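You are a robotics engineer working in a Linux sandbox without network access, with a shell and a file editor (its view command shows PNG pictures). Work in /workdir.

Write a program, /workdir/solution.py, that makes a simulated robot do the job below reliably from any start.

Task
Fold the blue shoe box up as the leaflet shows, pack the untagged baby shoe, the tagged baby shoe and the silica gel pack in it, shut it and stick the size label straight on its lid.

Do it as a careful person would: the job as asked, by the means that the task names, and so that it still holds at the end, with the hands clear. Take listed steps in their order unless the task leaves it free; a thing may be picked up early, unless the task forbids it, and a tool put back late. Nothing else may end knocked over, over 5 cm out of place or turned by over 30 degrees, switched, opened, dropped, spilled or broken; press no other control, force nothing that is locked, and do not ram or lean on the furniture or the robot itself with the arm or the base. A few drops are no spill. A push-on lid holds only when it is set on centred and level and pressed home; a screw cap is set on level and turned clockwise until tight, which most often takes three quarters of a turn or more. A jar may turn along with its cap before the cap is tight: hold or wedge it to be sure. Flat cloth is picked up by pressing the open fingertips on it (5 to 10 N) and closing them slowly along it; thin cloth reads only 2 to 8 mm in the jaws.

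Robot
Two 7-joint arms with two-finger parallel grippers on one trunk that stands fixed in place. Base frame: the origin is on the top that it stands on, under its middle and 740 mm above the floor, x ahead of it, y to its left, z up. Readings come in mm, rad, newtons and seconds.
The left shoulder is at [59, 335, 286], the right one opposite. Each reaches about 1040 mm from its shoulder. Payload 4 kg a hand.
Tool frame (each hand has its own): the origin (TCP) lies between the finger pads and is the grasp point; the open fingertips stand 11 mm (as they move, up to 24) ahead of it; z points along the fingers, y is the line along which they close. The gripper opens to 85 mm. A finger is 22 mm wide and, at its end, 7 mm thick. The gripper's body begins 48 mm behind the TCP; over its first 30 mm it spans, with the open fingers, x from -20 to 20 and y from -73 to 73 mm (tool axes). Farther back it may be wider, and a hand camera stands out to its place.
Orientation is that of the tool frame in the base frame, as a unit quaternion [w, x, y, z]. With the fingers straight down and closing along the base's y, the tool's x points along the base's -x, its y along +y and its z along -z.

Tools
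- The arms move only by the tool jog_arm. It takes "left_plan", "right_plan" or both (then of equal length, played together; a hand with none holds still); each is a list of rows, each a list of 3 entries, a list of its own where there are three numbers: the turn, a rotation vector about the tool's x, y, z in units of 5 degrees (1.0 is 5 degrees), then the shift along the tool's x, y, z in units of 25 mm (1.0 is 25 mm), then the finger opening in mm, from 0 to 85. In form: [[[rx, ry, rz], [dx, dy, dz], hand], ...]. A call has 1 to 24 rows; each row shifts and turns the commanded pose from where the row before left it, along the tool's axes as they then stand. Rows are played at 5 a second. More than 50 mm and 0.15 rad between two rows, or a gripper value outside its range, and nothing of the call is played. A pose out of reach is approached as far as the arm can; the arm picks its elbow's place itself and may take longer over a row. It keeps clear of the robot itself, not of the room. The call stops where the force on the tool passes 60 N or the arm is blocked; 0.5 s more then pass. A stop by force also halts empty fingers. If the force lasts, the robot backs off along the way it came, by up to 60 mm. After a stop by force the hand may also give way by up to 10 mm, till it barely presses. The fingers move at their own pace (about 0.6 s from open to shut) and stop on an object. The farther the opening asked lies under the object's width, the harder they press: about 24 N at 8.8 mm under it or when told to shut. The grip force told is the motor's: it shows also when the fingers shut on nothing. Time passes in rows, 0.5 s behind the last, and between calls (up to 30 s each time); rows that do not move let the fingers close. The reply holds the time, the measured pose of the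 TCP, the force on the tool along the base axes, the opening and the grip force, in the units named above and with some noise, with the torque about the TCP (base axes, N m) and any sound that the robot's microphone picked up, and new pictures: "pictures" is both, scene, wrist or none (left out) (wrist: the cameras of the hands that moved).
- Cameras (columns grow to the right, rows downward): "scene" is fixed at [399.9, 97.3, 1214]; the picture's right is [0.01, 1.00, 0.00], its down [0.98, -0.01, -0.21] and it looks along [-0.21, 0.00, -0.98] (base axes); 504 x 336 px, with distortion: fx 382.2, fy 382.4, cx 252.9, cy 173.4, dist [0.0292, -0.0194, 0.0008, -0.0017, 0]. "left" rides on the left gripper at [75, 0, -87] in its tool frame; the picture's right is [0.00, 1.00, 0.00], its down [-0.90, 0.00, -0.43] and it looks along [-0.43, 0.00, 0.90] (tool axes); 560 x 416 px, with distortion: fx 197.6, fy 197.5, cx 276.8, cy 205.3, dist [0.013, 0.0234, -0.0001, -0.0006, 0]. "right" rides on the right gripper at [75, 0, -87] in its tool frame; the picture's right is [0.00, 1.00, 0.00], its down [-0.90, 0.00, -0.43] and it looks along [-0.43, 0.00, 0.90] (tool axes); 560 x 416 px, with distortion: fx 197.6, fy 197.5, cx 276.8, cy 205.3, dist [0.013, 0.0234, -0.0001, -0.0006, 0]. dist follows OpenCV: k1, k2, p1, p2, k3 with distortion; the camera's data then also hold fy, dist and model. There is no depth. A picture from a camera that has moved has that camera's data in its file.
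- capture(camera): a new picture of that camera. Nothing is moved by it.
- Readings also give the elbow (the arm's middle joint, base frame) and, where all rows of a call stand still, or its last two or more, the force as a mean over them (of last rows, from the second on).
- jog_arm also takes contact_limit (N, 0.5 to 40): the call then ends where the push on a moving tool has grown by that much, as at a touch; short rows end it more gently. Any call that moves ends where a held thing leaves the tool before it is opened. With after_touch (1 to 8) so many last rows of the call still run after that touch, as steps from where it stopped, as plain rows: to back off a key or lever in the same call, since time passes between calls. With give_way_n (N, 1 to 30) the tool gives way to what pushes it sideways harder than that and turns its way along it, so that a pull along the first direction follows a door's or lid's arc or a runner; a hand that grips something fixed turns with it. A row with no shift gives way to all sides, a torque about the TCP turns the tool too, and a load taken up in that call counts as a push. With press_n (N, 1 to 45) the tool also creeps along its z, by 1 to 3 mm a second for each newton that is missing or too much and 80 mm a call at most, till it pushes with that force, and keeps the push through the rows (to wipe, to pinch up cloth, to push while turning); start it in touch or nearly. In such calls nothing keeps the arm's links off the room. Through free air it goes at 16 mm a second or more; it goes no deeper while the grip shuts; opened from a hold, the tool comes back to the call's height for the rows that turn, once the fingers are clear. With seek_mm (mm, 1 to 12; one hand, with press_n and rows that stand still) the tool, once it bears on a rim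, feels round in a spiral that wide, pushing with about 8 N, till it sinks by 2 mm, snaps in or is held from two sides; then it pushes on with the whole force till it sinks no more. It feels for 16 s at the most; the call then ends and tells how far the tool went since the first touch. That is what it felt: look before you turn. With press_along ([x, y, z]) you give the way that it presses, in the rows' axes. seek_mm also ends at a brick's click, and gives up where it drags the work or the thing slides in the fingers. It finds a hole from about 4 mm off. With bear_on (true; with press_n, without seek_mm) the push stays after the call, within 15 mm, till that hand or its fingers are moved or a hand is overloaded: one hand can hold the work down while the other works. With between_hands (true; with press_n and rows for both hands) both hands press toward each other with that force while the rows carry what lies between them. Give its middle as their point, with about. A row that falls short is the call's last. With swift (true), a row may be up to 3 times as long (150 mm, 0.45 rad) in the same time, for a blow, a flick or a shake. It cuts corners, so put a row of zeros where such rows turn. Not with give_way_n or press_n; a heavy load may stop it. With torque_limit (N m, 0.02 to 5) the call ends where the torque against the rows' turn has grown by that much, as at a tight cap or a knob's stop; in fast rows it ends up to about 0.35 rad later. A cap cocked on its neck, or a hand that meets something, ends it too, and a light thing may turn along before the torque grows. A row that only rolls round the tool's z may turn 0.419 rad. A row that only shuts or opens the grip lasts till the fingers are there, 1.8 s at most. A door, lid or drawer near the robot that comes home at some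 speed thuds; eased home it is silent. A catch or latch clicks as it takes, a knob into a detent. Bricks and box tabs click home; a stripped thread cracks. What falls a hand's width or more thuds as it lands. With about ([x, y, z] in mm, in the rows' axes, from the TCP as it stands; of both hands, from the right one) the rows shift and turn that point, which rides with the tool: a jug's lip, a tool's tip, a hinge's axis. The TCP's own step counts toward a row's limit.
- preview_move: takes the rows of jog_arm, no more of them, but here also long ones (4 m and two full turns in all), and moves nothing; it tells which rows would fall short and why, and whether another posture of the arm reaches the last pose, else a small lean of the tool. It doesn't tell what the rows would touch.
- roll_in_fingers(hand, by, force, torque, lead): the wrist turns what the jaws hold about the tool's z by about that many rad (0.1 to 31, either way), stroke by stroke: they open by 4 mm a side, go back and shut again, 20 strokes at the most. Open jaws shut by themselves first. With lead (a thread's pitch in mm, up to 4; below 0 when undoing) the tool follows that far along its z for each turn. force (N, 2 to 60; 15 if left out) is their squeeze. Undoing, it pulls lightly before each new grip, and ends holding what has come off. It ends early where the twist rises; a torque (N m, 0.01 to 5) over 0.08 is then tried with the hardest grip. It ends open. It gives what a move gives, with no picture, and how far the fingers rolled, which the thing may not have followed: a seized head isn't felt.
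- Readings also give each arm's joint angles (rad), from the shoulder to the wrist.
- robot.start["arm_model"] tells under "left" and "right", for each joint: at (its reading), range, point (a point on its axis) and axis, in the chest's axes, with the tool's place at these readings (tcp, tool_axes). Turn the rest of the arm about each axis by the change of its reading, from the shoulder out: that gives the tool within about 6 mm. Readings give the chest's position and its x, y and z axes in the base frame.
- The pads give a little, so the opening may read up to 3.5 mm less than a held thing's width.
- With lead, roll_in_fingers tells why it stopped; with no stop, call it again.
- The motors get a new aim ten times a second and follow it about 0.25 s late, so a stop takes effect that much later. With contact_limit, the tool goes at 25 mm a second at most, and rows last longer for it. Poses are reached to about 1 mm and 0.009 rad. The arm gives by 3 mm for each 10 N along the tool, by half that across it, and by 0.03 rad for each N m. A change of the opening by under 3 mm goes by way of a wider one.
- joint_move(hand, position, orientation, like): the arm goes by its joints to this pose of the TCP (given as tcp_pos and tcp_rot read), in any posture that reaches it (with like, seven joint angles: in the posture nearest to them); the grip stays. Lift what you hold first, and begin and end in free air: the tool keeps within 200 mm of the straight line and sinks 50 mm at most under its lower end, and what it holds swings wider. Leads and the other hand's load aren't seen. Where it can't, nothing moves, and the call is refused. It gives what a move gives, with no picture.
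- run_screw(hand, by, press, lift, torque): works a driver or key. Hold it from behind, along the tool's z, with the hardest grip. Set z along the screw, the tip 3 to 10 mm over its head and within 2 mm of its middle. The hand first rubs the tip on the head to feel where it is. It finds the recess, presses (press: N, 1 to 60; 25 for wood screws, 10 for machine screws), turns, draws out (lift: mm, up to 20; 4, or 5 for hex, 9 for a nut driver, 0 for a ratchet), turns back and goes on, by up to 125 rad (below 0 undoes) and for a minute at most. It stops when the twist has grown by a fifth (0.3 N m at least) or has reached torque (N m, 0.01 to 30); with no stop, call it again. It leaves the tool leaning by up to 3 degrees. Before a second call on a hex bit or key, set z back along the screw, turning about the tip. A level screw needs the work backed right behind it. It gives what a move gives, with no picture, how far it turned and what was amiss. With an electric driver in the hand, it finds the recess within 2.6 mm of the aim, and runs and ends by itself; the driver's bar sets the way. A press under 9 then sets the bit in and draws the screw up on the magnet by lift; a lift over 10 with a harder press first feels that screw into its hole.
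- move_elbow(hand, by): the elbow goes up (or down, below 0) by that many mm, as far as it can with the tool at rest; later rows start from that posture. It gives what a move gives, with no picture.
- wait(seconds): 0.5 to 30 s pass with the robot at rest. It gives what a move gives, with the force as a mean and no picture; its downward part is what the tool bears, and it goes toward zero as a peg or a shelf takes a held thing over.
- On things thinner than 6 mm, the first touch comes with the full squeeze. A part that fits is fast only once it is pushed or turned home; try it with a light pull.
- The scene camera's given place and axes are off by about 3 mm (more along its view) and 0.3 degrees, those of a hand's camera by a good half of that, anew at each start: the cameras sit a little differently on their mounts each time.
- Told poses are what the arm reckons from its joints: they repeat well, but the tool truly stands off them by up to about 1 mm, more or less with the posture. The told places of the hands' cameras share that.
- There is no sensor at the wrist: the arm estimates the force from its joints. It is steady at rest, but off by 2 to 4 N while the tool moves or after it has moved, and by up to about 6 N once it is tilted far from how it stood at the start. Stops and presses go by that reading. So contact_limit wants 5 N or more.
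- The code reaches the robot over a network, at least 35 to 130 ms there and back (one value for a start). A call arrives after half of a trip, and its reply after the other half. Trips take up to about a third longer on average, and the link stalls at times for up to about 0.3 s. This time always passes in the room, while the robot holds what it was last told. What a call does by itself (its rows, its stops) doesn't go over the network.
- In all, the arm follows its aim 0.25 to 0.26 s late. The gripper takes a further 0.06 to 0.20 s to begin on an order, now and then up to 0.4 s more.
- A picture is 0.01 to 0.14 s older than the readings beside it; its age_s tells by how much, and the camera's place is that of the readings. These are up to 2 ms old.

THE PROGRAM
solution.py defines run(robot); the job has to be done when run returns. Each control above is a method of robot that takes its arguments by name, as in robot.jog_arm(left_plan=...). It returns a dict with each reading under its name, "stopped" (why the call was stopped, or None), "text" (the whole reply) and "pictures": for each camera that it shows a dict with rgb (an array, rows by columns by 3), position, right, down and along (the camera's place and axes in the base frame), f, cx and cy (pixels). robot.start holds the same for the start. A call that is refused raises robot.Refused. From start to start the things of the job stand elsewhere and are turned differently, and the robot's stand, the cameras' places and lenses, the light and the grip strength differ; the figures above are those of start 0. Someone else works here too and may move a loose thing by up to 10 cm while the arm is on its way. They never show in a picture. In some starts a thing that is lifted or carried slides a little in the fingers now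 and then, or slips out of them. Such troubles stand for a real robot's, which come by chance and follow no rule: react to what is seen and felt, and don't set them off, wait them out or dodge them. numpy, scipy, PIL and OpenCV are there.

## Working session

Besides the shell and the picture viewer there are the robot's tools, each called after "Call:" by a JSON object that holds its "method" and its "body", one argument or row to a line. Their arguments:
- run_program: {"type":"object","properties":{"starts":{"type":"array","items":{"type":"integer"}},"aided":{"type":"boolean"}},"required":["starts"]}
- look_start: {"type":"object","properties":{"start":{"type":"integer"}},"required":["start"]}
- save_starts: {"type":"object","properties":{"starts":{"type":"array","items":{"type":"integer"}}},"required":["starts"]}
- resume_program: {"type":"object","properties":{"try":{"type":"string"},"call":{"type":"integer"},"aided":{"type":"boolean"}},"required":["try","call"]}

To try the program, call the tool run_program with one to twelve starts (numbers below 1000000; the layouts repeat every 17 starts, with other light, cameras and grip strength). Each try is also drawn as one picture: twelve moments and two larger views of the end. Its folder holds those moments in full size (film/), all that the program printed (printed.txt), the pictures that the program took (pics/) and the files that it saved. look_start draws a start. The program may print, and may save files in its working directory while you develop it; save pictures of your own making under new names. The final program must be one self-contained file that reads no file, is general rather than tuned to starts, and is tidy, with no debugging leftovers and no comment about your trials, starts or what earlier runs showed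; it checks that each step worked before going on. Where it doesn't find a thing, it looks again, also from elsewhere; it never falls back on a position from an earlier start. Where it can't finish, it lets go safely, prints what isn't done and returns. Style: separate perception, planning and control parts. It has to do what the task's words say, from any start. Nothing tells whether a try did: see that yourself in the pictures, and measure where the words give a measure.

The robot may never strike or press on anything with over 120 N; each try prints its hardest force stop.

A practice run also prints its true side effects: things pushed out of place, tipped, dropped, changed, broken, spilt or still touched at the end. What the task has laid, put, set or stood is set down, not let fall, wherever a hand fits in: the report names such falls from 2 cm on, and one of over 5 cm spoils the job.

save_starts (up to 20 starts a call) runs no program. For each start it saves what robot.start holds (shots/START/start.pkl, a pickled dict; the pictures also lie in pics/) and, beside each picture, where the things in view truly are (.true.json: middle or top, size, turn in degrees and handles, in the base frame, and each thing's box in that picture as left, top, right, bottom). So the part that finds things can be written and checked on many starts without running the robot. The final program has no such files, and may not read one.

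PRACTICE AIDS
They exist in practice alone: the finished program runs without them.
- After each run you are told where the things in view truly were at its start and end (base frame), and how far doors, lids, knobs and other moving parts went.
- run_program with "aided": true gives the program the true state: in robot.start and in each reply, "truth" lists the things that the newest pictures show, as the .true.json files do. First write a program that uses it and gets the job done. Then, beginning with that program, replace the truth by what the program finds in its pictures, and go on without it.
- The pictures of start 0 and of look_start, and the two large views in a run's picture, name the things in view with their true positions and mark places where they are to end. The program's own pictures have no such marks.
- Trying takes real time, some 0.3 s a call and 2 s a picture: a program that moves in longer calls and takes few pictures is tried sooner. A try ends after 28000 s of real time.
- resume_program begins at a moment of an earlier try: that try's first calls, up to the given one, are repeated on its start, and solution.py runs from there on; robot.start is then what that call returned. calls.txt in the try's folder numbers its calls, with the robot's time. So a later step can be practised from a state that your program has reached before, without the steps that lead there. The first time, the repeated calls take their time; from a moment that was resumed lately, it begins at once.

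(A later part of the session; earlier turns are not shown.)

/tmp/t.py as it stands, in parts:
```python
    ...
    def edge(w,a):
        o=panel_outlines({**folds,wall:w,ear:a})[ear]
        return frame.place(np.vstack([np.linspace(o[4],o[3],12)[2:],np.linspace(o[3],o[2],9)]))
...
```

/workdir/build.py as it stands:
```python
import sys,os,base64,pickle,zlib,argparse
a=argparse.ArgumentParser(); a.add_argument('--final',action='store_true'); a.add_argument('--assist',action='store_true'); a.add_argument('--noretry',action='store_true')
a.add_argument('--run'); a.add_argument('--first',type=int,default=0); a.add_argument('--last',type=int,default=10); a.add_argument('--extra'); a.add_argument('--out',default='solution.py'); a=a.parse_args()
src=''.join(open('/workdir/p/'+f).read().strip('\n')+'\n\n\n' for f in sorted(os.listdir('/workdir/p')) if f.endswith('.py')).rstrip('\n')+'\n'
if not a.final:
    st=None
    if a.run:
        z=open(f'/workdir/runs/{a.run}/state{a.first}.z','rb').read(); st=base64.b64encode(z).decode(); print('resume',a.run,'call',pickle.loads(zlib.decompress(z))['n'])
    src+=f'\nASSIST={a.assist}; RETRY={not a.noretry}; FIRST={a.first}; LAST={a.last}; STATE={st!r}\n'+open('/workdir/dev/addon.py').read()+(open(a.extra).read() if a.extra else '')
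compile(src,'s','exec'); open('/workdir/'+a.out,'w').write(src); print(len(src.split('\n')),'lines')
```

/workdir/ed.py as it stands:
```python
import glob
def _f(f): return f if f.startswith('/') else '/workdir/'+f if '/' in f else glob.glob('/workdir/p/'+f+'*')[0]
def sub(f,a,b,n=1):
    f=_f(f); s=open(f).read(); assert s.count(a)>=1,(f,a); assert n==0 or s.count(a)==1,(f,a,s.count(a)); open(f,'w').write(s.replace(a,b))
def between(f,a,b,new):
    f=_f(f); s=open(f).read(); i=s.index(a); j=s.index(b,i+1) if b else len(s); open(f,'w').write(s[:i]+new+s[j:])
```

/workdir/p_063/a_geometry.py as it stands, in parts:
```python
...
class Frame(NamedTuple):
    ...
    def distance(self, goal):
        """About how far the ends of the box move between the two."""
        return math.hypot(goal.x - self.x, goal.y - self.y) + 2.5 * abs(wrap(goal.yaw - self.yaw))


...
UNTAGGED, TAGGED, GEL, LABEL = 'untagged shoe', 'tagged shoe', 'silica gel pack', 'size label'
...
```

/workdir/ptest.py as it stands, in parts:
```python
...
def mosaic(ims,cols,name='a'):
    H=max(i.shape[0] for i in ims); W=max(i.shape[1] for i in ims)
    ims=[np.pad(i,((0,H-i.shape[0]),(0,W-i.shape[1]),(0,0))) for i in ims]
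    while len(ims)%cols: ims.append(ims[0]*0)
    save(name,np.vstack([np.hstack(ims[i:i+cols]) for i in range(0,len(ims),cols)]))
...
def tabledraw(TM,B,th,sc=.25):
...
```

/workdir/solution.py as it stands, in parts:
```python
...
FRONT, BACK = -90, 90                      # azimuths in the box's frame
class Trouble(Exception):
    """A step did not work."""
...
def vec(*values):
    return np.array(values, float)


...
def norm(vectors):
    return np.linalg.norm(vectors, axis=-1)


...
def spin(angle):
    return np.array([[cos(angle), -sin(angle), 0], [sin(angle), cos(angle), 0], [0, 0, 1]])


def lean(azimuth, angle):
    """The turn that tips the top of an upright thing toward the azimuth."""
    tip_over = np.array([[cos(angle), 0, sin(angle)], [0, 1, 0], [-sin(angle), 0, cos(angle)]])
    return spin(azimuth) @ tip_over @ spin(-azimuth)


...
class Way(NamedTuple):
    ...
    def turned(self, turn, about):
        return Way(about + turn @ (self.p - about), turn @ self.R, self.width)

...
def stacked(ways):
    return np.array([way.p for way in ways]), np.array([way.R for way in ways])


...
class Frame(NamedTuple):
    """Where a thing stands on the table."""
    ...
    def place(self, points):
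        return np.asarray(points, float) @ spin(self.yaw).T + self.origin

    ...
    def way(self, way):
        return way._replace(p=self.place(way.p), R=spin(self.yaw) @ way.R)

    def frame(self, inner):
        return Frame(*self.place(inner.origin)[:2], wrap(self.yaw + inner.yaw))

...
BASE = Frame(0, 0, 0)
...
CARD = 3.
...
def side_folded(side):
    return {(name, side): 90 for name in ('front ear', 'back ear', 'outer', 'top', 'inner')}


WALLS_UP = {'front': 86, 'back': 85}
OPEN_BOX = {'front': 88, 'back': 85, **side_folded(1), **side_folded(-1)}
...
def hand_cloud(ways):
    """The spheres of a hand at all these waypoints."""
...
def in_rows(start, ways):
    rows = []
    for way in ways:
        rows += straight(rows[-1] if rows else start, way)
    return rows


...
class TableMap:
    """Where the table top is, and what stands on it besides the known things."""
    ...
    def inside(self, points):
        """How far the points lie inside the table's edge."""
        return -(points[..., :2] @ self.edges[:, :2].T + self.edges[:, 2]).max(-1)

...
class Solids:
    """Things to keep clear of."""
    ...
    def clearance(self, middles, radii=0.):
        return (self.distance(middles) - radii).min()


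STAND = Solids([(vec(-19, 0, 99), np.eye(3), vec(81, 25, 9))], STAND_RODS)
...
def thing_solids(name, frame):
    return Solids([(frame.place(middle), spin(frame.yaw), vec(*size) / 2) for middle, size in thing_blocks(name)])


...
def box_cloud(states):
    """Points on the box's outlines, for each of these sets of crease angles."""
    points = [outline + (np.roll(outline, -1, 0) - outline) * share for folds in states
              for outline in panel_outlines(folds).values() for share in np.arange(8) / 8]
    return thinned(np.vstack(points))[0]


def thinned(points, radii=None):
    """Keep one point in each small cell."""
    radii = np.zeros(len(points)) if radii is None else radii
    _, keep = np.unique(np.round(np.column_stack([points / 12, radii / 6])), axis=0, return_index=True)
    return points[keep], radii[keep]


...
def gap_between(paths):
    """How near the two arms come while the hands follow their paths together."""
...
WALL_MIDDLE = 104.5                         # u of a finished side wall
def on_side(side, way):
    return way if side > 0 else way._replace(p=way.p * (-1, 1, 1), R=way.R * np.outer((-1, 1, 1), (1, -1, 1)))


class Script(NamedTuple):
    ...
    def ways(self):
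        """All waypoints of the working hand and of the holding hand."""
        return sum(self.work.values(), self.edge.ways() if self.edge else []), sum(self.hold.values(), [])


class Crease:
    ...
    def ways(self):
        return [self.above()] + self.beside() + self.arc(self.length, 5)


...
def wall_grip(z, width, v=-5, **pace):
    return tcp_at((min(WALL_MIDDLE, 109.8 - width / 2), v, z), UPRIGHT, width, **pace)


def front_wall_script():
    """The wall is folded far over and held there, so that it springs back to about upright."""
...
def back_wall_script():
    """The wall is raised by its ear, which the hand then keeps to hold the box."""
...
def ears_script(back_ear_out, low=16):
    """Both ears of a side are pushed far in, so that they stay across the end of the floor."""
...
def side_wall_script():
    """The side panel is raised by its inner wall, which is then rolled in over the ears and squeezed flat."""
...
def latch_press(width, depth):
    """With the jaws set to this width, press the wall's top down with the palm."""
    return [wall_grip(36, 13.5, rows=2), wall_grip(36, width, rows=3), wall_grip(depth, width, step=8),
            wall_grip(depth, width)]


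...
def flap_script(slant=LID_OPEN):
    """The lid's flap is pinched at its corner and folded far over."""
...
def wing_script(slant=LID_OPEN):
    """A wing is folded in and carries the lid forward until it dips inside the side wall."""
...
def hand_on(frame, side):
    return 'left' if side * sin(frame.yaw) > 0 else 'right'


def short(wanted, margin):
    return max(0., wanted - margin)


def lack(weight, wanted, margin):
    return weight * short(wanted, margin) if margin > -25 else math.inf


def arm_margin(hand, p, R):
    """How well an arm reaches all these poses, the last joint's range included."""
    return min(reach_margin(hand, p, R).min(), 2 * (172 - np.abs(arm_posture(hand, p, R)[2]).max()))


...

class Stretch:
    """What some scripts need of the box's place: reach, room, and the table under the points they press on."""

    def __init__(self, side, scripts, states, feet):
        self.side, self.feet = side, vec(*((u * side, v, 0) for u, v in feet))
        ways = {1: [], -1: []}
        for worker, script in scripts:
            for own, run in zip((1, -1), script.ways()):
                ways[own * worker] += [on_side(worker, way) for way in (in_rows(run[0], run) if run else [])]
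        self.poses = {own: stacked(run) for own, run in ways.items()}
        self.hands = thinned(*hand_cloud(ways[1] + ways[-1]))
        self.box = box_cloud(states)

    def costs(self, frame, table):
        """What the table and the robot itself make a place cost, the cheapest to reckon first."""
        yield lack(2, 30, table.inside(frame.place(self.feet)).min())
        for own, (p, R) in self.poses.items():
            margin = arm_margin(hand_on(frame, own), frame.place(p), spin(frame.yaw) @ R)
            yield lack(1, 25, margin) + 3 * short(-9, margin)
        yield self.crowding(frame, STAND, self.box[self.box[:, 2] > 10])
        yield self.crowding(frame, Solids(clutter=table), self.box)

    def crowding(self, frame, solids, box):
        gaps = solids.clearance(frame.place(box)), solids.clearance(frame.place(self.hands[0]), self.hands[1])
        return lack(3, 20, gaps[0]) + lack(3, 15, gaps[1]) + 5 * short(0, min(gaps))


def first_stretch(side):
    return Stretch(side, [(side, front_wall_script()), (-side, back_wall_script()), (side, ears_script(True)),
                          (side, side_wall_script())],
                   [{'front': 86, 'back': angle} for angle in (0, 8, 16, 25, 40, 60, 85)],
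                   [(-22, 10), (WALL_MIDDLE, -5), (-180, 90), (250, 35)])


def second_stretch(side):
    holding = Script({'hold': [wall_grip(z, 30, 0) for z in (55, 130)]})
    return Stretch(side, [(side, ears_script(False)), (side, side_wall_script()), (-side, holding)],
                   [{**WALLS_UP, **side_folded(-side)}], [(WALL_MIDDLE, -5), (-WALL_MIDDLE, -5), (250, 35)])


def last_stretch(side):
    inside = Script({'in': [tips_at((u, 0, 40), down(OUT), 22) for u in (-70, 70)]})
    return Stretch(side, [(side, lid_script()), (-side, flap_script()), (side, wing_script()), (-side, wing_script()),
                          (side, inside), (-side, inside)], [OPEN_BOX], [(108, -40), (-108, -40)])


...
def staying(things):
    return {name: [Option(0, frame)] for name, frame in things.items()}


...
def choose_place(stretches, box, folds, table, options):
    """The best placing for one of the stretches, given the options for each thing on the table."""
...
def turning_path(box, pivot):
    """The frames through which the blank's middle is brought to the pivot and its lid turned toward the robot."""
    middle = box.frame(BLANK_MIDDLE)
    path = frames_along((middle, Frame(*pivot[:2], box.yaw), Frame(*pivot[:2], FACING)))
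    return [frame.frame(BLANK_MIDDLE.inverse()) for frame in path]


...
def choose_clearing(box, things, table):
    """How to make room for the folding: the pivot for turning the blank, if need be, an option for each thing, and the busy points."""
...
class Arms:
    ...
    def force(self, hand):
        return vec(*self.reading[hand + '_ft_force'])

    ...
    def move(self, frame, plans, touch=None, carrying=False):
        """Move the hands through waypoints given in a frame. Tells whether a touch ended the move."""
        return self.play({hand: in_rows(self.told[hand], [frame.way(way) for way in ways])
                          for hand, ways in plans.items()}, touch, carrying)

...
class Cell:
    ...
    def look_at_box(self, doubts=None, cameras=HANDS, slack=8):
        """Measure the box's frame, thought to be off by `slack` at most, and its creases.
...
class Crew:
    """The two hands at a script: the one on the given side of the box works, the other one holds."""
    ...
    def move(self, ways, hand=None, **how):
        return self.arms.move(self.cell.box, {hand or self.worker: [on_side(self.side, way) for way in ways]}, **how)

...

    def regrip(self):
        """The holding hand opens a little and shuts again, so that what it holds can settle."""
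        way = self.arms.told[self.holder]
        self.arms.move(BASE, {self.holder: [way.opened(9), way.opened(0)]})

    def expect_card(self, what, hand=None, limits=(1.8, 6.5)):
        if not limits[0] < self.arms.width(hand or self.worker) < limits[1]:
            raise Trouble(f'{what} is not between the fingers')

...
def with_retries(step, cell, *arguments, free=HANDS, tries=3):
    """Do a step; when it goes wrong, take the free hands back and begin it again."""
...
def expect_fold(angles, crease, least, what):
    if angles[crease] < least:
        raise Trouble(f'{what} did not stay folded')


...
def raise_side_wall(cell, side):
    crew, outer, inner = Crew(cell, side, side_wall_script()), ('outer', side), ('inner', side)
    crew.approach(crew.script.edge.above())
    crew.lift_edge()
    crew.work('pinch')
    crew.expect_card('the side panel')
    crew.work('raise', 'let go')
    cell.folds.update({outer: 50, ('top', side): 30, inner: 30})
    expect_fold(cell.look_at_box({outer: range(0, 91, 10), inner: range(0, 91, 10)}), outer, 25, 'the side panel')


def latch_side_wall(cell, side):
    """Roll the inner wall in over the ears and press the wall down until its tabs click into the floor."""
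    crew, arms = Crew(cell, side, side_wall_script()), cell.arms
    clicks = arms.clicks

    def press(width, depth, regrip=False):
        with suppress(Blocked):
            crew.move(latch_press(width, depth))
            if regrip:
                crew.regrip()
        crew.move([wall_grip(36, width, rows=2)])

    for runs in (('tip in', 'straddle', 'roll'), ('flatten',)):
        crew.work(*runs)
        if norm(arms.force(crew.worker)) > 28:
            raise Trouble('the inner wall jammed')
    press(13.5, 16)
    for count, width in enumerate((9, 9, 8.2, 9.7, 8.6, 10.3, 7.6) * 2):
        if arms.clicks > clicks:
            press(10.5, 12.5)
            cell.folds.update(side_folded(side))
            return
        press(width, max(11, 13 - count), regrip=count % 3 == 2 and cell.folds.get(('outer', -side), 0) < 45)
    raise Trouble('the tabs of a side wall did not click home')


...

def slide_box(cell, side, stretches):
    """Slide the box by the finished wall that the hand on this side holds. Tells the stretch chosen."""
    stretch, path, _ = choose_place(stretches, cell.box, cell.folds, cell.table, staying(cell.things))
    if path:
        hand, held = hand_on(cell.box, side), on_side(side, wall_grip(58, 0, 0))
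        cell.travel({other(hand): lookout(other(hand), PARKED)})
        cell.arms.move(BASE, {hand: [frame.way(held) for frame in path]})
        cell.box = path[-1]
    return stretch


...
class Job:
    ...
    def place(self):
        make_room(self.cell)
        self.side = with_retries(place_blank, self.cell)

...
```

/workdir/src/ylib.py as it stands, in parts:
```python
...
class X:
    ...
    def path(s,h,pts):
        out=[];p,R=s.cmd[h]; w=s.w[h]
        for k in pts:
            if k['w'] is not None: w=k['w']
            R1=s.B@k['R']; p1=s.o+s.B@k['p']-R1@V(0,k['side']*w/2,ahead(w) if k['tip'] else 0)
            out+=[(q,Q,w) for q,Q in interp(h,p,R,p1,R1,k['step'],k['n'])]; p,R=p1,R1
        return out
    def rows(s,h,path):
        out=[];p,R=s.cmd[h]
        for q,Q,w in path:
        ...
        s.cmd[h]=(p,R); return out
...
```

```bash
cd /workdir; grep -H "PLAN choose_place" runs/063*/log.txt runs/062*/log.txt | sed 's/runs.06.._*//; s/.log.txt:  PLAN choose_place//; s/array//; s/ [0-9]*s$//; s/  */ /g' | awk '{k=$1; $1=""; if(k!=p) printf "\n%s",k; p=k; printf "%s",$0}' | cut -c1-200; sed -n '/== 2/,/fold_back_wall/p' runs/063_start18/log.txt | cut -c1-170
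```

```text
start18 (-1, ([ 475., -125., 130.])) (-1, ([ 475., -125., 130.])) (1, ([ 475., -150., 110.])) (-1, ([ 385., -225., 160.]))
start27 (-1, ([ 400., -125., 100.])) (-1, ([ 400., -125., 100.])) (1, []) (-1, ([ 295., -125., 100.]))
start28 (-1, ([ 370., -175., 90.])) (-1, ([ 370., -175., 90.])) (1, ([ 355., -175., 90.])) (-1, ([ 295., -125., 100.]))
start30 (-1, ([ 415., -150., 90.])) (-1, ([ 415., -150., 90.])) (1, []) (-1, ([ 295., -125., 100.]))
start31 (1, ([355., 175., 90.])) (1, ([355., 175., 90.]))
start36 (-1, ([ 415., -150., 90.])) (-1, ([ 415., -150., 90.])) (1, []) (-1, ([ 295., -125., 100.]))
start37 (-1, ([ 385., -100., 100.])) (-1, ([ 385., -100., 100.])) (1, ([ 385., -100., 90.])) (-1, ([ 295., -125., 100.]))
start38 (-1, ([415., -25., 90.])) (-1, ([415., -25., 90.])) (1, []) (1, ([295., 125., 80.]))
start51 (1, ([385., 200., 100.])) (1, ([385., 200., 100.])) (-1, ([355., 200., 90.])) (1, ([295., 125., 80.]))
start58 (1, ([415., 25., 90.])) (1, ([415., 25., 90.])) (-1, ([400., 25., 90.])) (1, ([295., 125., 80.]))
start60 (-1, ([ 400., -150., 90.])) (-1, ([ 400., -150., 90.])) (1, []) (-1, ([ 295., -125., 100.]))
start84 (1, ([415., 25., 90.])) (1, ([415., 25., 90.])) (-1, ([415., 50., 90.])) (1, ([295., 125., 80.]))
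start18 (-1, ([ 475., -175., 120.])) (-1, ([ 475., -175., 120.]))
start22 (1, ([415., 150., 90.])) (1, ([415., 150., 90.])) (-1, []) (1, ([310., 250., 50.]))
start23 (1, ([415., 175., 90.])) (1, ([415., 175., 90.])) (-1, []) (1, ([310., 250., 50.]))
start25 (1, ([415., 100., 90.])) (1, ([415., 100., 90.])) (-1, ([400., 100., 90.])) (1, ([295., 125., 80.]))
start27 (-1, ([ 400., -125., 100.])) (-1, ([ 400., -125., 100.])) (1, []) (-1, ([ 295., -125., 100.]))
start28 (-1, ([ 370., -175., 90.])) (-1, ([ 370., -175., 90.])) (-1, ([ 370., -175., 90.])) (-1, ([ 370., -175., 90.]))
start29 (1, ([415., 25., 90.])) (1, ([415., 25., 90.])) (-1, []) (1, ([295., 125., 80.]))
start30 (-1, ([ 415., -150., 90.])) (-1, ([ 415., -150., 90.])) (1, []) (-1, ([ 295., -125., 100.]))
start31 (1, ([370., 150., 100.]))
start37 (-1, ([ 385., -100., 100.])) (-1, ([ 385., -100., 100.])) (1, []) (-1, ([ 295., -125., 100.]))
start43 (-1, ([ 415., -125., 100.])) (-1, ([ 415., -125., 100.])) (1, []) (-1, ([ 295., -125., 100.]))
start49 (-1, ([ 415., -150., 90.])) (-1, ([ 415., -150., 90.])) (1, []) (-1, ([ 310., -250., 130.]))
== 2 fold up the front and back walls call 40 t104
 41 t108 fold_front_wall> 12 r [598. -73. 143.] r-65 j0.2/0.4 el50 l [ 440. -120.  133.] r91 j0.2/0.3 el45
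  LOOK#21 fold_front_wall moved[0.5 0.  0. ] err[ 0.   1.  -0.3] q0.96 n505 0.5s front?=-0/0 
 44 t110 fold_front_wall 8 l e[-1.6 -0.7 15.2] F[ 8.  0. 26.] w0.0 r90
 45 t114 lift_edge 10 r e[ -0.2 -12.1  -0.8] F[ -4. -24.  -7.] w60.1 r-62
   ! 46 ['stopped in row 4 (left hand): the force on the tool passed its limit at 60 N (the readings are from after the stop); the commanded pose is now the measured one'
 47 t116 lift_edge 6 r e[ 0.4 -0.3  0.2] F[ 0. -2. -0.] w55.2 r-63
  TROUBLE Blocked('a hand was blocked') ['fold_front_wall', 'lift_edge', 'move', 'move', '<lambda>', '_', 'play']
  state#23 {}
   ! 51 ['left hand out of reach, approached as far as the arm can: row 11 (row 11: the arm would meet the other arm; short by 20.0 mm and 0.0 rad)']
 51 t121 let_go 13 l e[0. 0. 0.] F[-0.  2.  1.] w53.2 r91
 52 t127 let_go 13 r e[ 0.7 -0.4 -0.2] F[ 2. -3. -0.] w85.2 r-66
 53 t128 fold_front_wall> 2 r [598. -73. 143.] r-65 j0.1/0.3 el42 l [ 440. -119.  133.] r90 j0.2/0.3 el48
  LOOK#26 fold_front_wall moved[-1.9  4.8 -1. ] err[-0.2  0.2 -0.3] q0.96 n509 0.3s front?=0/1 
 56 t131 fold_front_wall 8 l e[-1.8 -0.5 15.4] F[ 7.  0. 25.] w0.0 r88
 57 t134 lift_edge 10 r e[ 0.  -3.9  1.5] F[-2. -9. -1.] w56.8 r-64
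 58 t135 lift_edge 1 r e[-0.7 -4.7  1.8] F[ -4. -10.  -1.] w57.2 r-64
 59 t137 lift_edge 6 r e[ 1.1 -0.4  0.1] F[ 1. -3. -1.] w55.2 r-64
 60 t137 lift_edge 1 r e[ 1.2 -0.3 -0.3] F[-1. -2. -0.] w55.2 r-65
 61 t140 lift_edge 8 r e[ 0.6 -2.3  0.6] F[ 1. -6.  1.] w56.0 r-64
 62 t140 lift_edge 1 r e[ 0.5 -6.   2.1] F[ -1. -12.  -0.] w57.2 r-64
 63 t141 lift_edge 1 r e[-0.6 -6.2  2.6] F[ -0. -13.  -1.] w57.6 r-64
 64 t143 lift_edge 6 r e[-1.  -5.9  2. ] F[ -4. -12.   0.] w57.6 r-64
 65 t145 lift_edge 7 r e[ 0.4 -0.3  0.1] F[-1. -2. -1.] w55.2 r-70
  LOOK#28 fold_front_wall moved[-3.3  5.5 -1.2] err[ 0.3  1.  -0.5] q0.95 n275 0.5s front?=16/17 
 68 t151 fold_front_wall 20 r e[ 0.9 -5.   8. ] F[ 2. -5. 11.] w57.2 r-51
 70 t166 fold_front_wall 8 r e[ 1.3 -0.2  0.6] F[ 2. -2. -1.] w40.4 r-57
 71 t168 fold_front_wall 7 l e[ 0.3 -0.1 -0.1] F[-2. -0.  0.] w0.0 r89
  LOOK#30 fold_front_wall moved[ 0.1 -0.  -0.3] err[0.4 0.9 0.3] q0.90 n490 0.5s front?=87/86 rfe=-10/-9 lfe=5/-9 
 75 t175 fold_back_wall> 24 l [299. -82. 143.] r-56 j-0.4/-0.6 el99
```

```bash
cd /workdir; for d in runs/062_* runs/063_*; do echo -n "${d#runs/} "; sed -n '/== 3/,/== 4/p' $d/log.txt | grep "fold_ears moved\|raise_side_wall moved" | grep -o " back=[0-9]*/[0-9-]*" | tr -d '\n'; echo -n " | "; sed -n '/== 3/,/== 5/p' $d/log.txt | grep "press [0-9]* . e\|click\|== 4\|regrip\|passed its" | grep -v "press 2 " | sed 's/.*click.*/C/; s/.*passed its.*/X/; s/.*regrip.*/R/; s/== 4.*/||/; s/.*F\[.* \([0-9]*\)\.\] w.*/\1/' | tr '\n' ' ' | cut -c1-130; echo; done; python - <<'EOF'
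import sys; sys.path.insert(0,"/workdir")
import rp,inspect
print([n for n in dir(rp) if not n.startswith('_')][:0]); import ptest; print(inspect.getsource(ptest)[:2500])
EOF
```

```text
062_start18  | 
062_start22  back=89/- back=91/89 back=89/89 | 31 C 41 40 || 30 32 C 33 33 

062_start23  back=86/- back=87/85 back=86/85 | 34 C 36 39 || 23 C 30 30 

062_start25  back=84/- back=87/82 back=84/82 | 38 39 48 49 R 49 C 47 40 || 28 C 32 33 

062_start27  back=88/- back=89/88 back=89/88 | 38 C 39 36 || 32 C 34 37 

062_start28  | 
062_start29  back=88/- back=88/87 back=88/87 | 30 C 33 33 || 37 C 37 38 

062_start30  back=86/- back=87/86 back=86/86 | 33 C 42 41 || 29 C 28 32 

062_start31  | 
062_start37  back=87/- back=88/86 back=87/86 | 33 C 36 36 || 34 C 36 36 

062_start43  back=89/- back=89/88 back=88/88 | 37 C 38 37 || 34 C 32 34 

062_start49  back=87/- back=89/88 back=88/88 | 38 C 43 44 || 29 C 29 31 

063_start18  back=86/- back=87/86 back=86/86 | 27 C 32 32 || 27 30 C 34 32 

063_start27  back=87/- back=88/88 back=88/88 | 37 C 41 41 || 34 C 38 34 

063_start28  back=86/- back=87/85 back=87/85 | 37 C 40 40 || 31 C 33 32 

063_start30  back=86/- back=87/86 back=87/86 | 43 C 45 48 || 26 C 31 32 

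063_start31  back=82/- back=83/80 back=83/80 | 55 X 7 X 8 X 8 X 8 X 9 X 9 X 5 X 7 X 8 X 5 X 9 X 2 X 6 X 6 C 

063_start36  back=84/- back=86/84 back=85/84 | 29 C 37 38 || 26 C 30 30 

063_start37  back=86/- back=86/85 back=86/85 | 32 C 39 38 || 40 C 32 34 

063_start38  back=86/- back=88/86 back=86/86 | 38 C 40 39 || 27 C 32 35 

063_start51  back=88/- back=89/87 back=88/87 | 41 C 39 40 || 26 C 29 31 

063_start58  back=84/- back=84/82 back=84/82 | 37 42 47 C 44 || 36 C 37 38 

063_start60  back=87/- back=89/88 back=88/88 | 38 C 35 40 || 25 C 32 32 

063_start84  back=83/- back=83/82 back=83/82 | 30 37 38 44 C R 37 || 28 C 31 33 

[]
import sys,time,json,glob,os; sys.path.insert(0,'/workdir')
import tools; from tools import save
import numpy as np
np.set_printoptions(precision=2,suppress=True,linewidth=200)
src=''.join(open('/workdir/p/'+f).read() for f in sorted(os.listdir('/workdir/p')) if f[0] in 'abc')
exec(src)
from mock import things
def handway(c,w):
    # tool pose from camera data
    Rc=np.array([c['right'],c['down'],c['along']]).T; Tc=np.array([[0,1,0],[-.9026,0,-.4305],[-.4305,0,.9026]]).T
    R=Rc@Tc.T; return Way(c['position']-R@vec(75,0,-87),R,w)
BASES=[capsule(vec(60,s*330,0),vec(60,s*330,330),50) for s in (1,-1)]+[capsule(vec(0,0,0),vec(0,0,100),45),capsule(vec(0,0,100),vec(-125,0,600),25),brick((-100,62),(-25,25),(90,108))]
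def views(files,widths,mounts=None,casts=None):
    mounts={} if mounts is None else mounts; casts={} if casts is None else casts; out=[]
    for f,w in zip(files,widths):
        c=tools.load(f); n=f[:-4].split('_')[-1]
        v=View(n,c,casts.get(n,0),mounts,BASES+(hand_shape(handway(c,w)) if n!='scene' else [])); v.file=f
        v.rgb=cv2.undistort(c['rgb'],np.array([[c['f'],0,c['cx']],[0,c['fy'],c['cy']],[0,0,1]]),c['dist']); out.append(v)
    E=Eyes(None); E.balance(out[:7]); [setattr(v,'colour',v.classes(E.casts.get(v.camera,0))) for v in out]
    return out
def survey(s):
    f=sorted(glob.glob(f'/workdir/runs/055_start{s}/pics/*.png')); return views(f,[85]*7+[50]*4),json.load(open(f'/workdir/runs/055_start{s}/truth.json'))
TF=lambda t:Frame(*t['centre'][:2],t['yaw'])
def draw(v,parts=(),z=2,cover=True,crop=None):
    im=v.rgb.copy()
    if cover: im[~v.open]=im[~v.open]*.5+(0,90,0)
    im=cv2.resize(im,None,fx=z,fy=z,interpolation=cv2.INTER_CUBIC)
    for col,pieces in parts:
        a,b,sh,n,e,f=v.outline(pieces,col,3); C=np.vstack(pieces); m=v.project(C[a]*(1-sh)+C[b]*sh)
        for p,q,k in zip(m,e,f):
            cv2.circle(im,tuple(np.int32((p+.5)*z*8-4)),6,(0,255,0) if k and norm(p-q)<1.6 else (255,0,0),-1,shift=3)
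    if crop is not None:
        c=v.project(vec(*crop[:3])); im=cv2.getRectSubPix(im,(crop[3],crop[3]),tuple(map(float,np.clip((c+.5)*z,0,5000))))
    return im
def mosaic(ims,cols,name='a'):
    H=max(i.shape[0] for i in ims); W=max(i.shape[1] for i in ims)
    ims=[np.pad(i,((0,H-i.shape[0]),(0,W-i.shape[1]),(0,0))) for i in ims]
    while len(ims)%cols: ims.append(ims[0]*0)
    save(name,np.vstack([np.hstack(ims[i:i+cols]) for i in range(0,len(ims),cols)]))
import pickle
_survey=survey
def survey(s):
    V,T=_survey(
```

```bash
cd /workdir; cat > /tmp/g.py <<'EOF'
import sys; sys.path.insert(0,"/workdir")
from solution import *
def gaps(frame,worker,script):
    W,H=script.ways(); out=[]
    for h in (H[0],H[2]):
        out.append(min(gap_between({hand_on(frame,worker):[frame.way(on_side(worker,w))],hand_on(frame,-worker):[frame.way(on_side(worker,h))]}) for w in W[::3]))
    return np.round(out)
for f,s in [((385,-225,160),-1),((310,-250,130),-1),((295,-125,100),-1),((340,-200,140),-1),((310,250,50),1),((295,125,80),1)]:
    f=Frame(*f); ws=wing_script().ways()[0]
    print(f,gaps(f,-s,flap_script()),round(min(gap_between({hand_on(f,1):[f.way(w)],hand_on(f,-1):[f.way(on_side(-1,w))]}) for w in ws)))
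for f,s in [((475,-125,130),-1),((475,-175,120),-1),((400,-125,100),-1),((415,-150,90),-1),((355,175,90),1),((385,200,100),1),((415,25,90),1)]:
    f=Frame(*f); print(f,gaps(f,s,front_wall_script()),gaps(f,-s,back_wall_script()))
EOF
python /tmp/g.py; sed -n '/def layout/,$p' ptest.py | head -30; grep -n "tabledraw" -A12 ptest.py | head -40
```

```text
Frame(x=385, y=-225, yaw=160) [-60. -59.] 7
Frame(x=310, y=-250, yaw=130) [35. 31.] 33
Frame(x=295, y=-125, yaw=100) [135. 132.] 40
Frame(x=340, y=-200, yaw=140) [39. 38.] 30
Frame(x=310, y=250, yaw=50) [35. 31.] 33
Frame(x=295, y=125, yaw=80) [135. 132.] 40
Frame(x=475, y=-125, yaw=130) [-27.  12.] [14. -2.]
Frame(x=475, y=-175, yaw=120) [-10.  36.] [19.  3.]
Frame(x=400, y=-125, yaw=100) [17. 36.] [54. 47.]
Frame(x=415, y=-150, yaw=90) [17. 36.] [54. 47.]
Frame(x=355, y=175, yaw=90) [17. 36.] [54. 47.]
Frame(x=385, y=200, yaw=100) [17. 36.] [54. 47.]
Frame(x=415, y=25, yaw=90) [17. 36.] [54. 47.]
def layout(s):
    T=things(s); B=TF(T['blue shoe box']); th={n:TF(T[t]) for n,t in TN.items()}
    TM=TableMap.__new__(TableMap); TM.edges,TM.gaps=pickle.load(open('/workdir/tables.pkl','rb'))[s]
    if s not in (1,14): TM.edges=vec((1,0,-{0:396,11:409}.get(s,450)),(-1,0,-300),(0,1,-850),(0,-1,-850))
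    return B,th,TM
def roomof(th,TM): return sum((thing_solids(n,F) for n,F in th.items()),Solids(clutter=TM))
55:def tabledraw(TM,B,th,sc=.25):
56-    cells=np.stack(np.broadcast_arrays(GRID_X[:,None],GRID_Y),-1); im=np.zeros(cells.shape[:2]+(3,),np.uint8); im[TM.inside(cells)>0]=(120,90,60)
57-    for k,g in enumerate(TM.gaps): im[g==0]=(130+30*k,130+30*k,255-40*k)
58-    im=cv2.resize(im,None,fx=CELL*sc,fy=CELL*sc,interpolation=cv2.INTER_NEAREST)
59-    P=lambda p:np.int32(np.c_[(p[:,1]-GRID_Y[0])*sc,(p[:,0]-GRID_X[0])*sc])
60-    for Bi,fo,c in B:
61-        for p in box_model(fo).placed(Bi)[0][1]: cv2.polylines(im,[cv2.convexHull(P(p))],True,c)
62-    for n,F in th.items():
63-        for m,R,h in thing_solids(n,F).blocks: cv2.polylines(im,[cv2.convexHull(P(brick(*zip(-h,h))@R.T+m))],True,(255,160,0))
64-    for p in [(60,330),(60,-330),(0,0)]: cv2.circle(im,tuple(P(vec(p))[0]),int(48*sc),(0,255,0),1)
65-    return im
66-def layout(s):
67-    T=things(s); B=TF(T['blue shoe box']); th={n:TF(T[t]) for n,t in TN.items()}
```

```bash
cd /workdir; cat > /tmp/e.py <<'EOF'
import sys; sys.path.insert(0,'/workdir')
from ed import *
between('c3','class Stretch:','def second_stretch','''class Stretch:
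    """What some scripts need of the box's place: reach, room, and the table under the points they press on.

    At the points in `brinks` a finger works beside the card, on the table or beyond it, but not at its edge.
    """

    def __init__(self, side, scripts, states, feet, brinks=()):
        self.side = side
        self.feet, self.brinks = (vec(*((u * side, v, 0) for u, v in points)).reshape(-1, 3) for points in (feet, brinks))
        ways, self.pairs = {1: [], -1: []}, []
        for worker, script in scripts:
            work, hold = ([on_side(worker, way) for way in run] for run in script.ways())
            for own, run in ((worker, work), (-worker, hold)):
                ways[own] += in_rows(run[0], run) if run else []
            if hold:
                self.pairs += [{worker: one, -worker: two} for one, two in [(work[0], hold[0]), *itertools.product(work[::5], hold[2:3])]]
        self.poses = {own: stacked(run) for own, run in ways.items()}
        self.hands = thinned(*hand_cloud(ways[1] + ways[-1]))
        self.box = box_cloud(states)

    def costs(self, frame, table):
        """What the table and the robot itself make a place cost, the cheapest to reckon first."""
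        yield lack(2, 30, table.inside(frame.place(self.feet)).min())
        yield sum(2 * short(30, abs(inside + 4)) for inside in table.inside(frame.place(self.brinks)))
        for own, (p, R) in self.poses.items():
            margin = arm_margin(hand_on(frame, own), frame.place(p), spin(frame.yaw) @ R)
            yield lack(1, 25, margin) + 3 * short(-9, margin)
        yield self.crowding(frame, STAND, self.box[self.box[:, 2] > 10])
        yield self.crowding(frame, Solids(clutter=table), self.box)
        gap = min((gap_between({hand_on(frame, own): [frame.way(way)] for own, way in pair.items()}) for pair in self.pairs), default=50)
        yield short(25, gap) + 4 * short(-5, gap)

    def crowding(self, frame, solids, box):
        gaps = solids.clearance(frame.place(box)), solids.clearance(frame.place(self.hands[0]), self.hands[1])
        return lack(3, 20, gaps[0]) + lack(3, 15, gaps[1]) + 5 * short(0, min(gaps))


def first_stretch(side):
    return Stretch(side, [(side, front_wall_script()), (-side, back_wall_script()), (side, ears_script(True)),
                          (side, side_wall_script())],
                   [{'front': 86, 'back': angle} for angle in (0, 8, 16, 25, 40, 60, 85)],
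                   [(-22, 10), (WALL_MIDDLE, -5), (-180, 90), (250, 35)], [(45, -141.5)])


''')
sub('e','''    cell.folds.update({outer: 50, ('top', side): 30, inner: 30})
    expect_fold(cell.look_at_box({outer: range(0, 91, 10), inner: range(0, 91, 10)}), outer, 25, 'the side panel')
''','''    cell.folds.update({outer: 50, ('top', side): 30, inner: 30})
    angles = cell.look_at_box({outer: range(0, 91, 10), inner: range(0, 91, 10)})
    expect_fold(angles, outer, 25, 'the side panel')
    return angles
''')
between('e','def latch_side_wall','def slide_box','''def latch_side_wall(cell, side, back_angle):
    """Roll the inner wall in over the ears and press the wall down until its tabs click into the floor.

    The ears are only low enough for that while the back wall stands nearly upright.
    """
    crew, arms = Crew(cell, side, side_wall_script()), cell.arms
    clicks, ear_held = arms.clicks, cell.folds.get(('outer', -side), 0) < 45

    def press(width, depth):
        """Tells whether the wall was too high for this depth."""
        try:
            crew.move(latch_press(width, depth))
        except Blocked:
            return True
        finally:
            crew.move([wall_grip(36, width, rows=2)])
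        return False

    if ear_held and back_angle < 87:
        crew.steepen_back_wall(min(8, 88.5 - back_angle))
    for runs in (('tip in', 'straddle', 'roll'), ('flatten',)):
        crew.work(*runs)
        if norm(arms.force(crew.worker)) > 28:
            raise Trouble('the inner wall jammed')
    press(13.5, 16)
    least = 11
    for count, width in enumerate((9, 9, 8.2, 9.7, 8.6, 10.3, 7.6) * 2):
        if arms.clicks > clicks:
            press(10.5, max(least, 12.5))
            cell.folds.update(side_folded(side))
            return
        if ear_held and count in (2, 5, 9):
            crew.steepen_back_wall(2.5)
        depth = max(least, 13 - count)
        least = depth + 2 if press(width, depth) else max(11, least - 0.5)
    raise Trouble('the tabs of a side wall did not click home')


def fold_side(cell, side):
    worker = [hand_on(cell.box, side)]
    with_retries(fold_ears, cell, side, free=worker)
    latch_side_wall(cell, side, with_retries(raise_side_wall, cell, side, free=worker)['back'])


''')
between('d3','    def regrip','    def expect_card','''    def steepen_back_wall(self, angle):
        """The holding hand, which has the back wall by its ear, turns the wall further up."""
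        box = self.cell.box
        way = self.arms.told[self.holder].turned(lean(box.yaw + FRONT, angle), box.place((0, 66.5, CARD / 2)))
        self.arms.move(BASE, {self.holder: [way._replace(rows=3)]})

''')
EOF
python /tmp/e.py; python build.py; cat > /tmp/tm.py <<'EOF'
import sys; sys.path.insert(0,"/workdir")
import pickle,zlib,time
import solution as S, ptest
from solution import *
def load(run,k):
    d=pickle.loads(zlib.decompress(open(f'/workdir/runs/{run}/state{k}.z','rb').read()))
    T=TableMap.__new__(TableMap); T.edges=d['table'][0]; T.gaps=[g*1. for g in d['table'][1]]
    return Frame(*d['box']),{k:Frame(*f) for k,f in d['things'].items()},T,d
def explain(st,place,th,T):
    print('    side',st.side,vec(*place),'costs',np.round(list(st.costs(place,T))),{n[:3]:round(st.crowding(place,thing_solids(n,f),st.box)) for n,f in th.items() if f and st.crowding(place,thing_solids(n,f),st.box)>0})
def plan(run):
    B,th,T,d=load(run,1); print(run); t=time.time()
    pivot,opts,_=choose_clearing(B,th,T); th2={k:o.frame for k,o in opts.items() if o.frame}; b=turning_path(B,pivot)[-1] if pivot is not None else B
    st,path,_=choose_place([first_stretch(s) for s in (1,-1)],b,{},T,staying(th2)); p1=path[-1] if path else b; explain(st,p1,th2,T); side=st.side
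    st,path,_=choose_place([second_stretch(-side)],p1,{**WALLS_UP,**side_folded(side)},T,staying(th2)); p2=path[-1] if path else p1; explain(st,p2,th2,T)
    st,path,_=choose_place([last_stretch(s) for s in (1,-1)],p2,OPEN_BOX,T,staying(th2)); p3=path[-1] if path else p2; explain(st,p3,th2,T)
    return ptest.tabledraw(T,[(B,{},(90,90,90)),(p1,{},(255,255,255)),(p3,OPEN_BOX,(0,255,255))],th,.35)
if __name__=='__main__':
    S.LOG=lambda *a:print(*[str(x)[:200] for x in a]) if 'clearing' in a[1] else 0
    ptest.mosaic([plan(r) for r in sys.argv[1:]],2)
EOF
python /tmp/tm.py 063_start18 063_start31 062_start18 062_start31
```

```text
2805 lines
063_start18
  PLAN choose_clearing (None, {'tagged shoe': Option(effort=55, frame=None, action=None)}) 8s
    side -1 [ 475. -175.  120.] costs [ 0.  0.  0. 10. 15.  0. 15.] {}
    side 1 [ 475. -175.  110.] costs [0. 0. 0. 0. 0. 0. 0.] {}
    side -1 [ 310. -250.  130.] costs [ 0.  0. 28. 23.  0.  0.  0.] {}
063_start31
  PLAN choose_clearing (array([340., 190.,   0.]), {'size label': Option(effort=66.66666666666667, frame=Frame(x=np.float64(185.5000688372296), y=np.float64(-119.2053780490767), yaw=np.float64(-125.54806089246267)), action= 14s
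    side 1 [355. 175.  90.] costs [  0.   0.   0.  18.  59. 213.   0.] {}
    side -1 [355. 175.  90.] costs [0. 0. 0. 0. 0. 0. 0.] {}
    side 1 [280. 100.  80.] costs [ 0.  0. 45. 22.  0.  0.  0.] {}
062_start18
  PLAN choose_clearing (None, {'tagged shoe': Option(effort=55, frame=None, action=None)}) 9s
    side -1 [ 475. -175.  120.] costs [ 0.  0.  0. 10. 15.  0. 15.] {}
    side 1 [ 475. -175.  110.] costs [0. 0. 0. 0. 0. 0. 0.] {}
    side -1 [ 310. -250.  130.] costs [ 0.  0. 28. 23.  0.  0.  0.] {}
062_start31
  PLAN choose_clearing (array([340., 190.,   0.]), {'size label': Option(effort=66.66666666666667, frame=Frame(x=np.float64(185.41259584932976), y=np.float64(-119.11931953040283), yaw=np.float64(-125.539156384497)), action= 15s
    side 1 [370. 150. 100.] costs [  0.   0.  30.  35.  49. 193.   0.] {'siz': 57}
    side -1 [355. 150. 100.] costs [0. 0. 0. 0. 0. 0. 0.] {}
    side 1 [280. 100.  80.] costs [ 0.  0. 45. 22.  0.  0.  0.] {}
```

View /workdir/v/a.png

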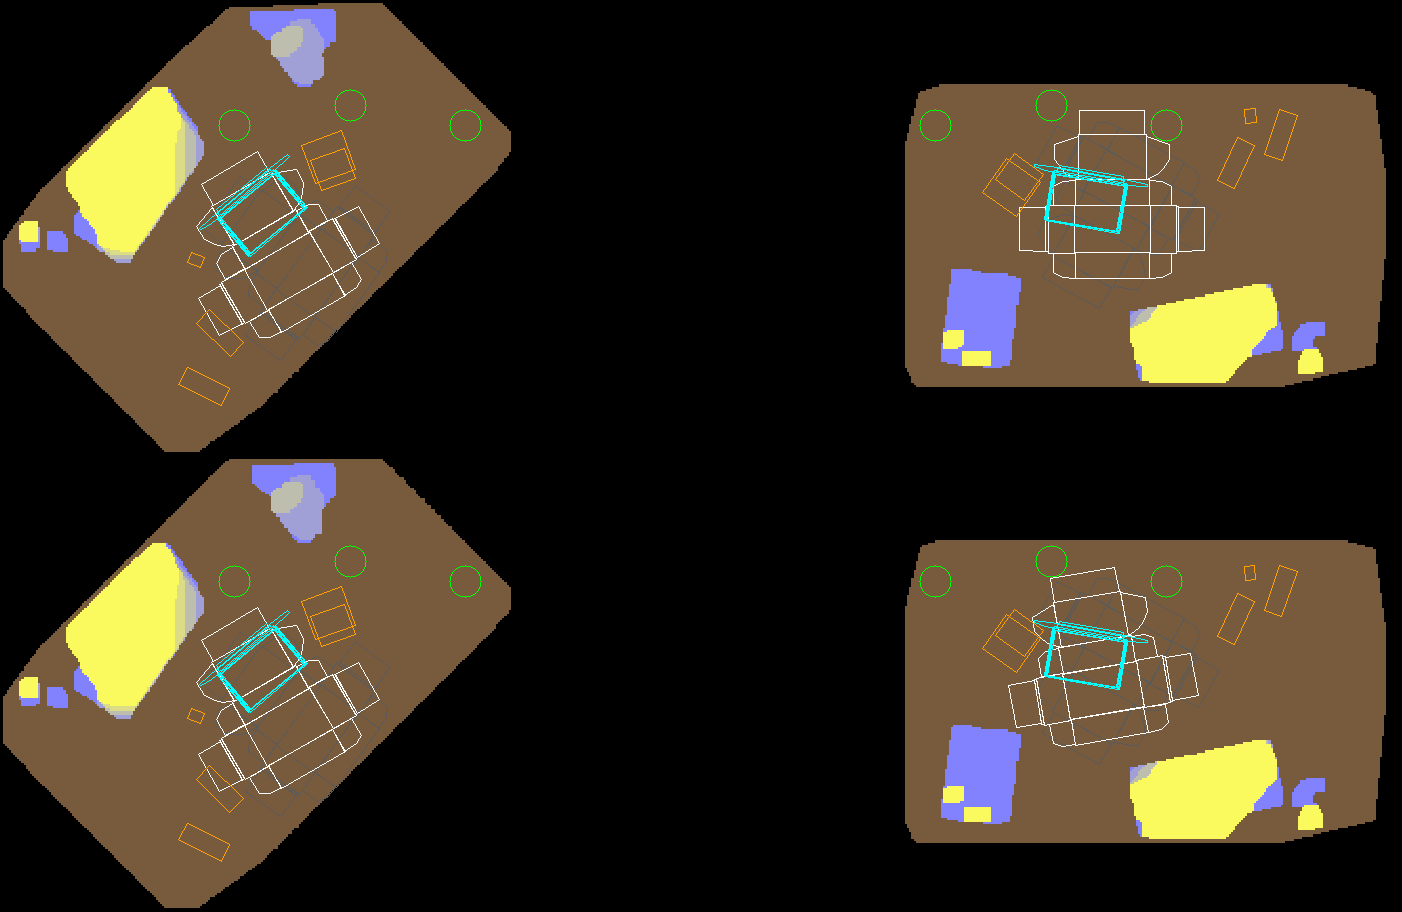

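```bash
cd /workdir; python - <<'EOF'
import json
for c in ['scene','left','right']:
    for t in json.load(open(f'/workdir/shots/14/pics/000_{c}.true.json'))['things']:
        if 'blue' not in t['name'] and 'shoe' not in t['name']: print(c,{k:v for k,v in t.items() if k!='box'})
EOF
cat > /tmp/l14.py <<'EOF'
import sys; sys.path.insert(0,"/workdir"); sys.path.insert(0,'/tmp')
from tm import *
B,th,T,d=load('063_start31',2); print(th)
for side in (1,-1):
  st=first_stretch(side); rows=[]
  for x in range(340,440,15):
    for y in range(100,226,25):
      for yaw in (70,80,90,100):
        f=Frame(x,y,yaw); hb=st.box[st.box[:,2]>10]; H=f.place(st.hands[0])
        dc=Solids(clutter=T).distance(H)-st.hands[1]; k=dc.argmin()
        fe=thing_solids(LABEL,th[LABEL])
        m=[arm_margin(hand_on(f,o),f.place(p),spin(f.yaw)@R) for o,(p,R) in st.poses.items()]
        r=(STAND.clearance(f.place(hb)),Solids(clutter=T).clearance(f.place(st.box)),dc[k],fe.clearance(f.place(st.box)),fe.clearance(H,st.hands[1]),*m)
        if r[0]>8 and r[1]>3 and r[3]>5 and r[4]>0 and min(m)>0: rows.append((-dc[k],x,y,yaw,np.round(r),H[k].round(),st.hands[0][k].round(),st.hands[1][k]))
  for r in sorted(rows,key=by_cost)[:8]: print(side,*r[1:])
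EOF
python /tmp/l14.py
```

```text
scene {'name': 'silica gel pack', 'centre': [33.0, 569.0, 13.0], 'size': [40.0, 30.0, 25.0], 'yaw': -177.0, 'tilt': 0, 'foot_top_z': [0.0, 25.0]}
scene {'name': 'size label', 'centre': [206.0, -90.0, 75.0], 'size': [102.0, 92.0, 0.0], 'yaw': -126.0, 'tilt': 0, 'foot_top_z': [74.0, 76.0]}
scene {'name': 'leaflet', 'centre': [638.0, 436.0, 133.0], 'size': [420.0, 193.0, 265.0], 'yaw': -77.0, 'tilt': 0, 'foot_top_z': [0.0, 265.0]}
scene {'name': 'label feeder', 'centre': [236.0, -112.0, 38.0], 'size': [120.0, 118.0, 75.0], 'yaw': -126.0, 'tilt': 0, 'foot_top_z': [0.0, 75.0]}
left {'name': 'silica gel pack', 'centre': [33.0, 569.0, 13.0], 'size': [40.0, 30.0, 25.0], 'yaw': -177.0, 'tilt': 0, 'foot_top_z': [0.0, 25.0]}
left {'name': 'size label', 'centre': [206.0, -90.0, 75.0], 'size': [102.0, 92.0, 0.0], 'yaw': -126.0, 'tilt': 0, 'foot_top_z': [74.0, 76.0]}
left {'name': 'leaflet', 'centre': [638.0, 436.0, 133.0], 'size': [420.0, 193.0, 265.0], 'yaw': -77.0, 'tilt': 0, 'foot_top_z': [0.0, 265.0]}
left {'name': 'label feeder', 'centre': [236.0, -112.0, 38.0], 'size': [120.0, 118.0, 75.0], 'yaw': -126.0, 'tilt': 0, 'foot_top_z': [0.0, 75.0]}
right {'name': 'silica gel pack', 'centre': [33.0, 569.0, 13.0], 'size': [40.0, 30.0, 25.0], 'yaw': -177.0, 'tilt': 0, 'foot_top_z': [0.0, 25.0]}
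right {'name': 'size label', 'centre': [206.0, -90.0, 75.0], 'size': [102.0, 92.0, 0.0], 'yaw': -126.0, 'tilt': 0, 'foot_top_z': [74.0, 76.0]}
right {'name': 'leaflet', 'centre': [638.0, 436.0, 133.0], 'size': [420.0, 193.0, 265.0], 'yaw': -77.0, 'tilt': 0, 'foot_top_z': [0.0, 265.0]}
right {'name': 'label feeder', 'centre': [236.0, -112.0, 38.0], 'size': [120.0, 118.0, 75.0], 'yaw': -126.0, 'tilt': 0, 'foot_top_z': [0.0, 75.0]}
{'untagged shoe': Frame(x=np.float64(85.12190955927862), y=np.float64(656.6794422378932), yaw=np.float64(70.87637065182372)), 'tagged shoe': Frame(x=np.float64(400.0), y=np.float64(760.0), yaw=np.float64(-117.86818599394917)), 'silica gel pack': Frame(x=np.float64(31.840499173679284), y=np.float64(569.7568325000573), yaw=np.float64(-176.58444704245727)), 'size label': Frame(x=np.float64(186.41876482433045), y=np.float64(-118.52376250180014), yaw=np.float64(-126.00647321304302))}
1 370 175 90 [ 14.  56. -29.  36.  31.  57.   2.] [571. 313. 192.] [ 138. -201.  192.] 29.0
1 415 125 80 [ 19.  30. -47.  10.  12.  75.  12.] [570. 300. 178.] [ 200. -123.  178.] 47.0
1 430 125 80 [ 29.  18. -47.  25.  21.  61.   4.] [585. 300. 178.] [ 200. -123.  178.] 47.0
```

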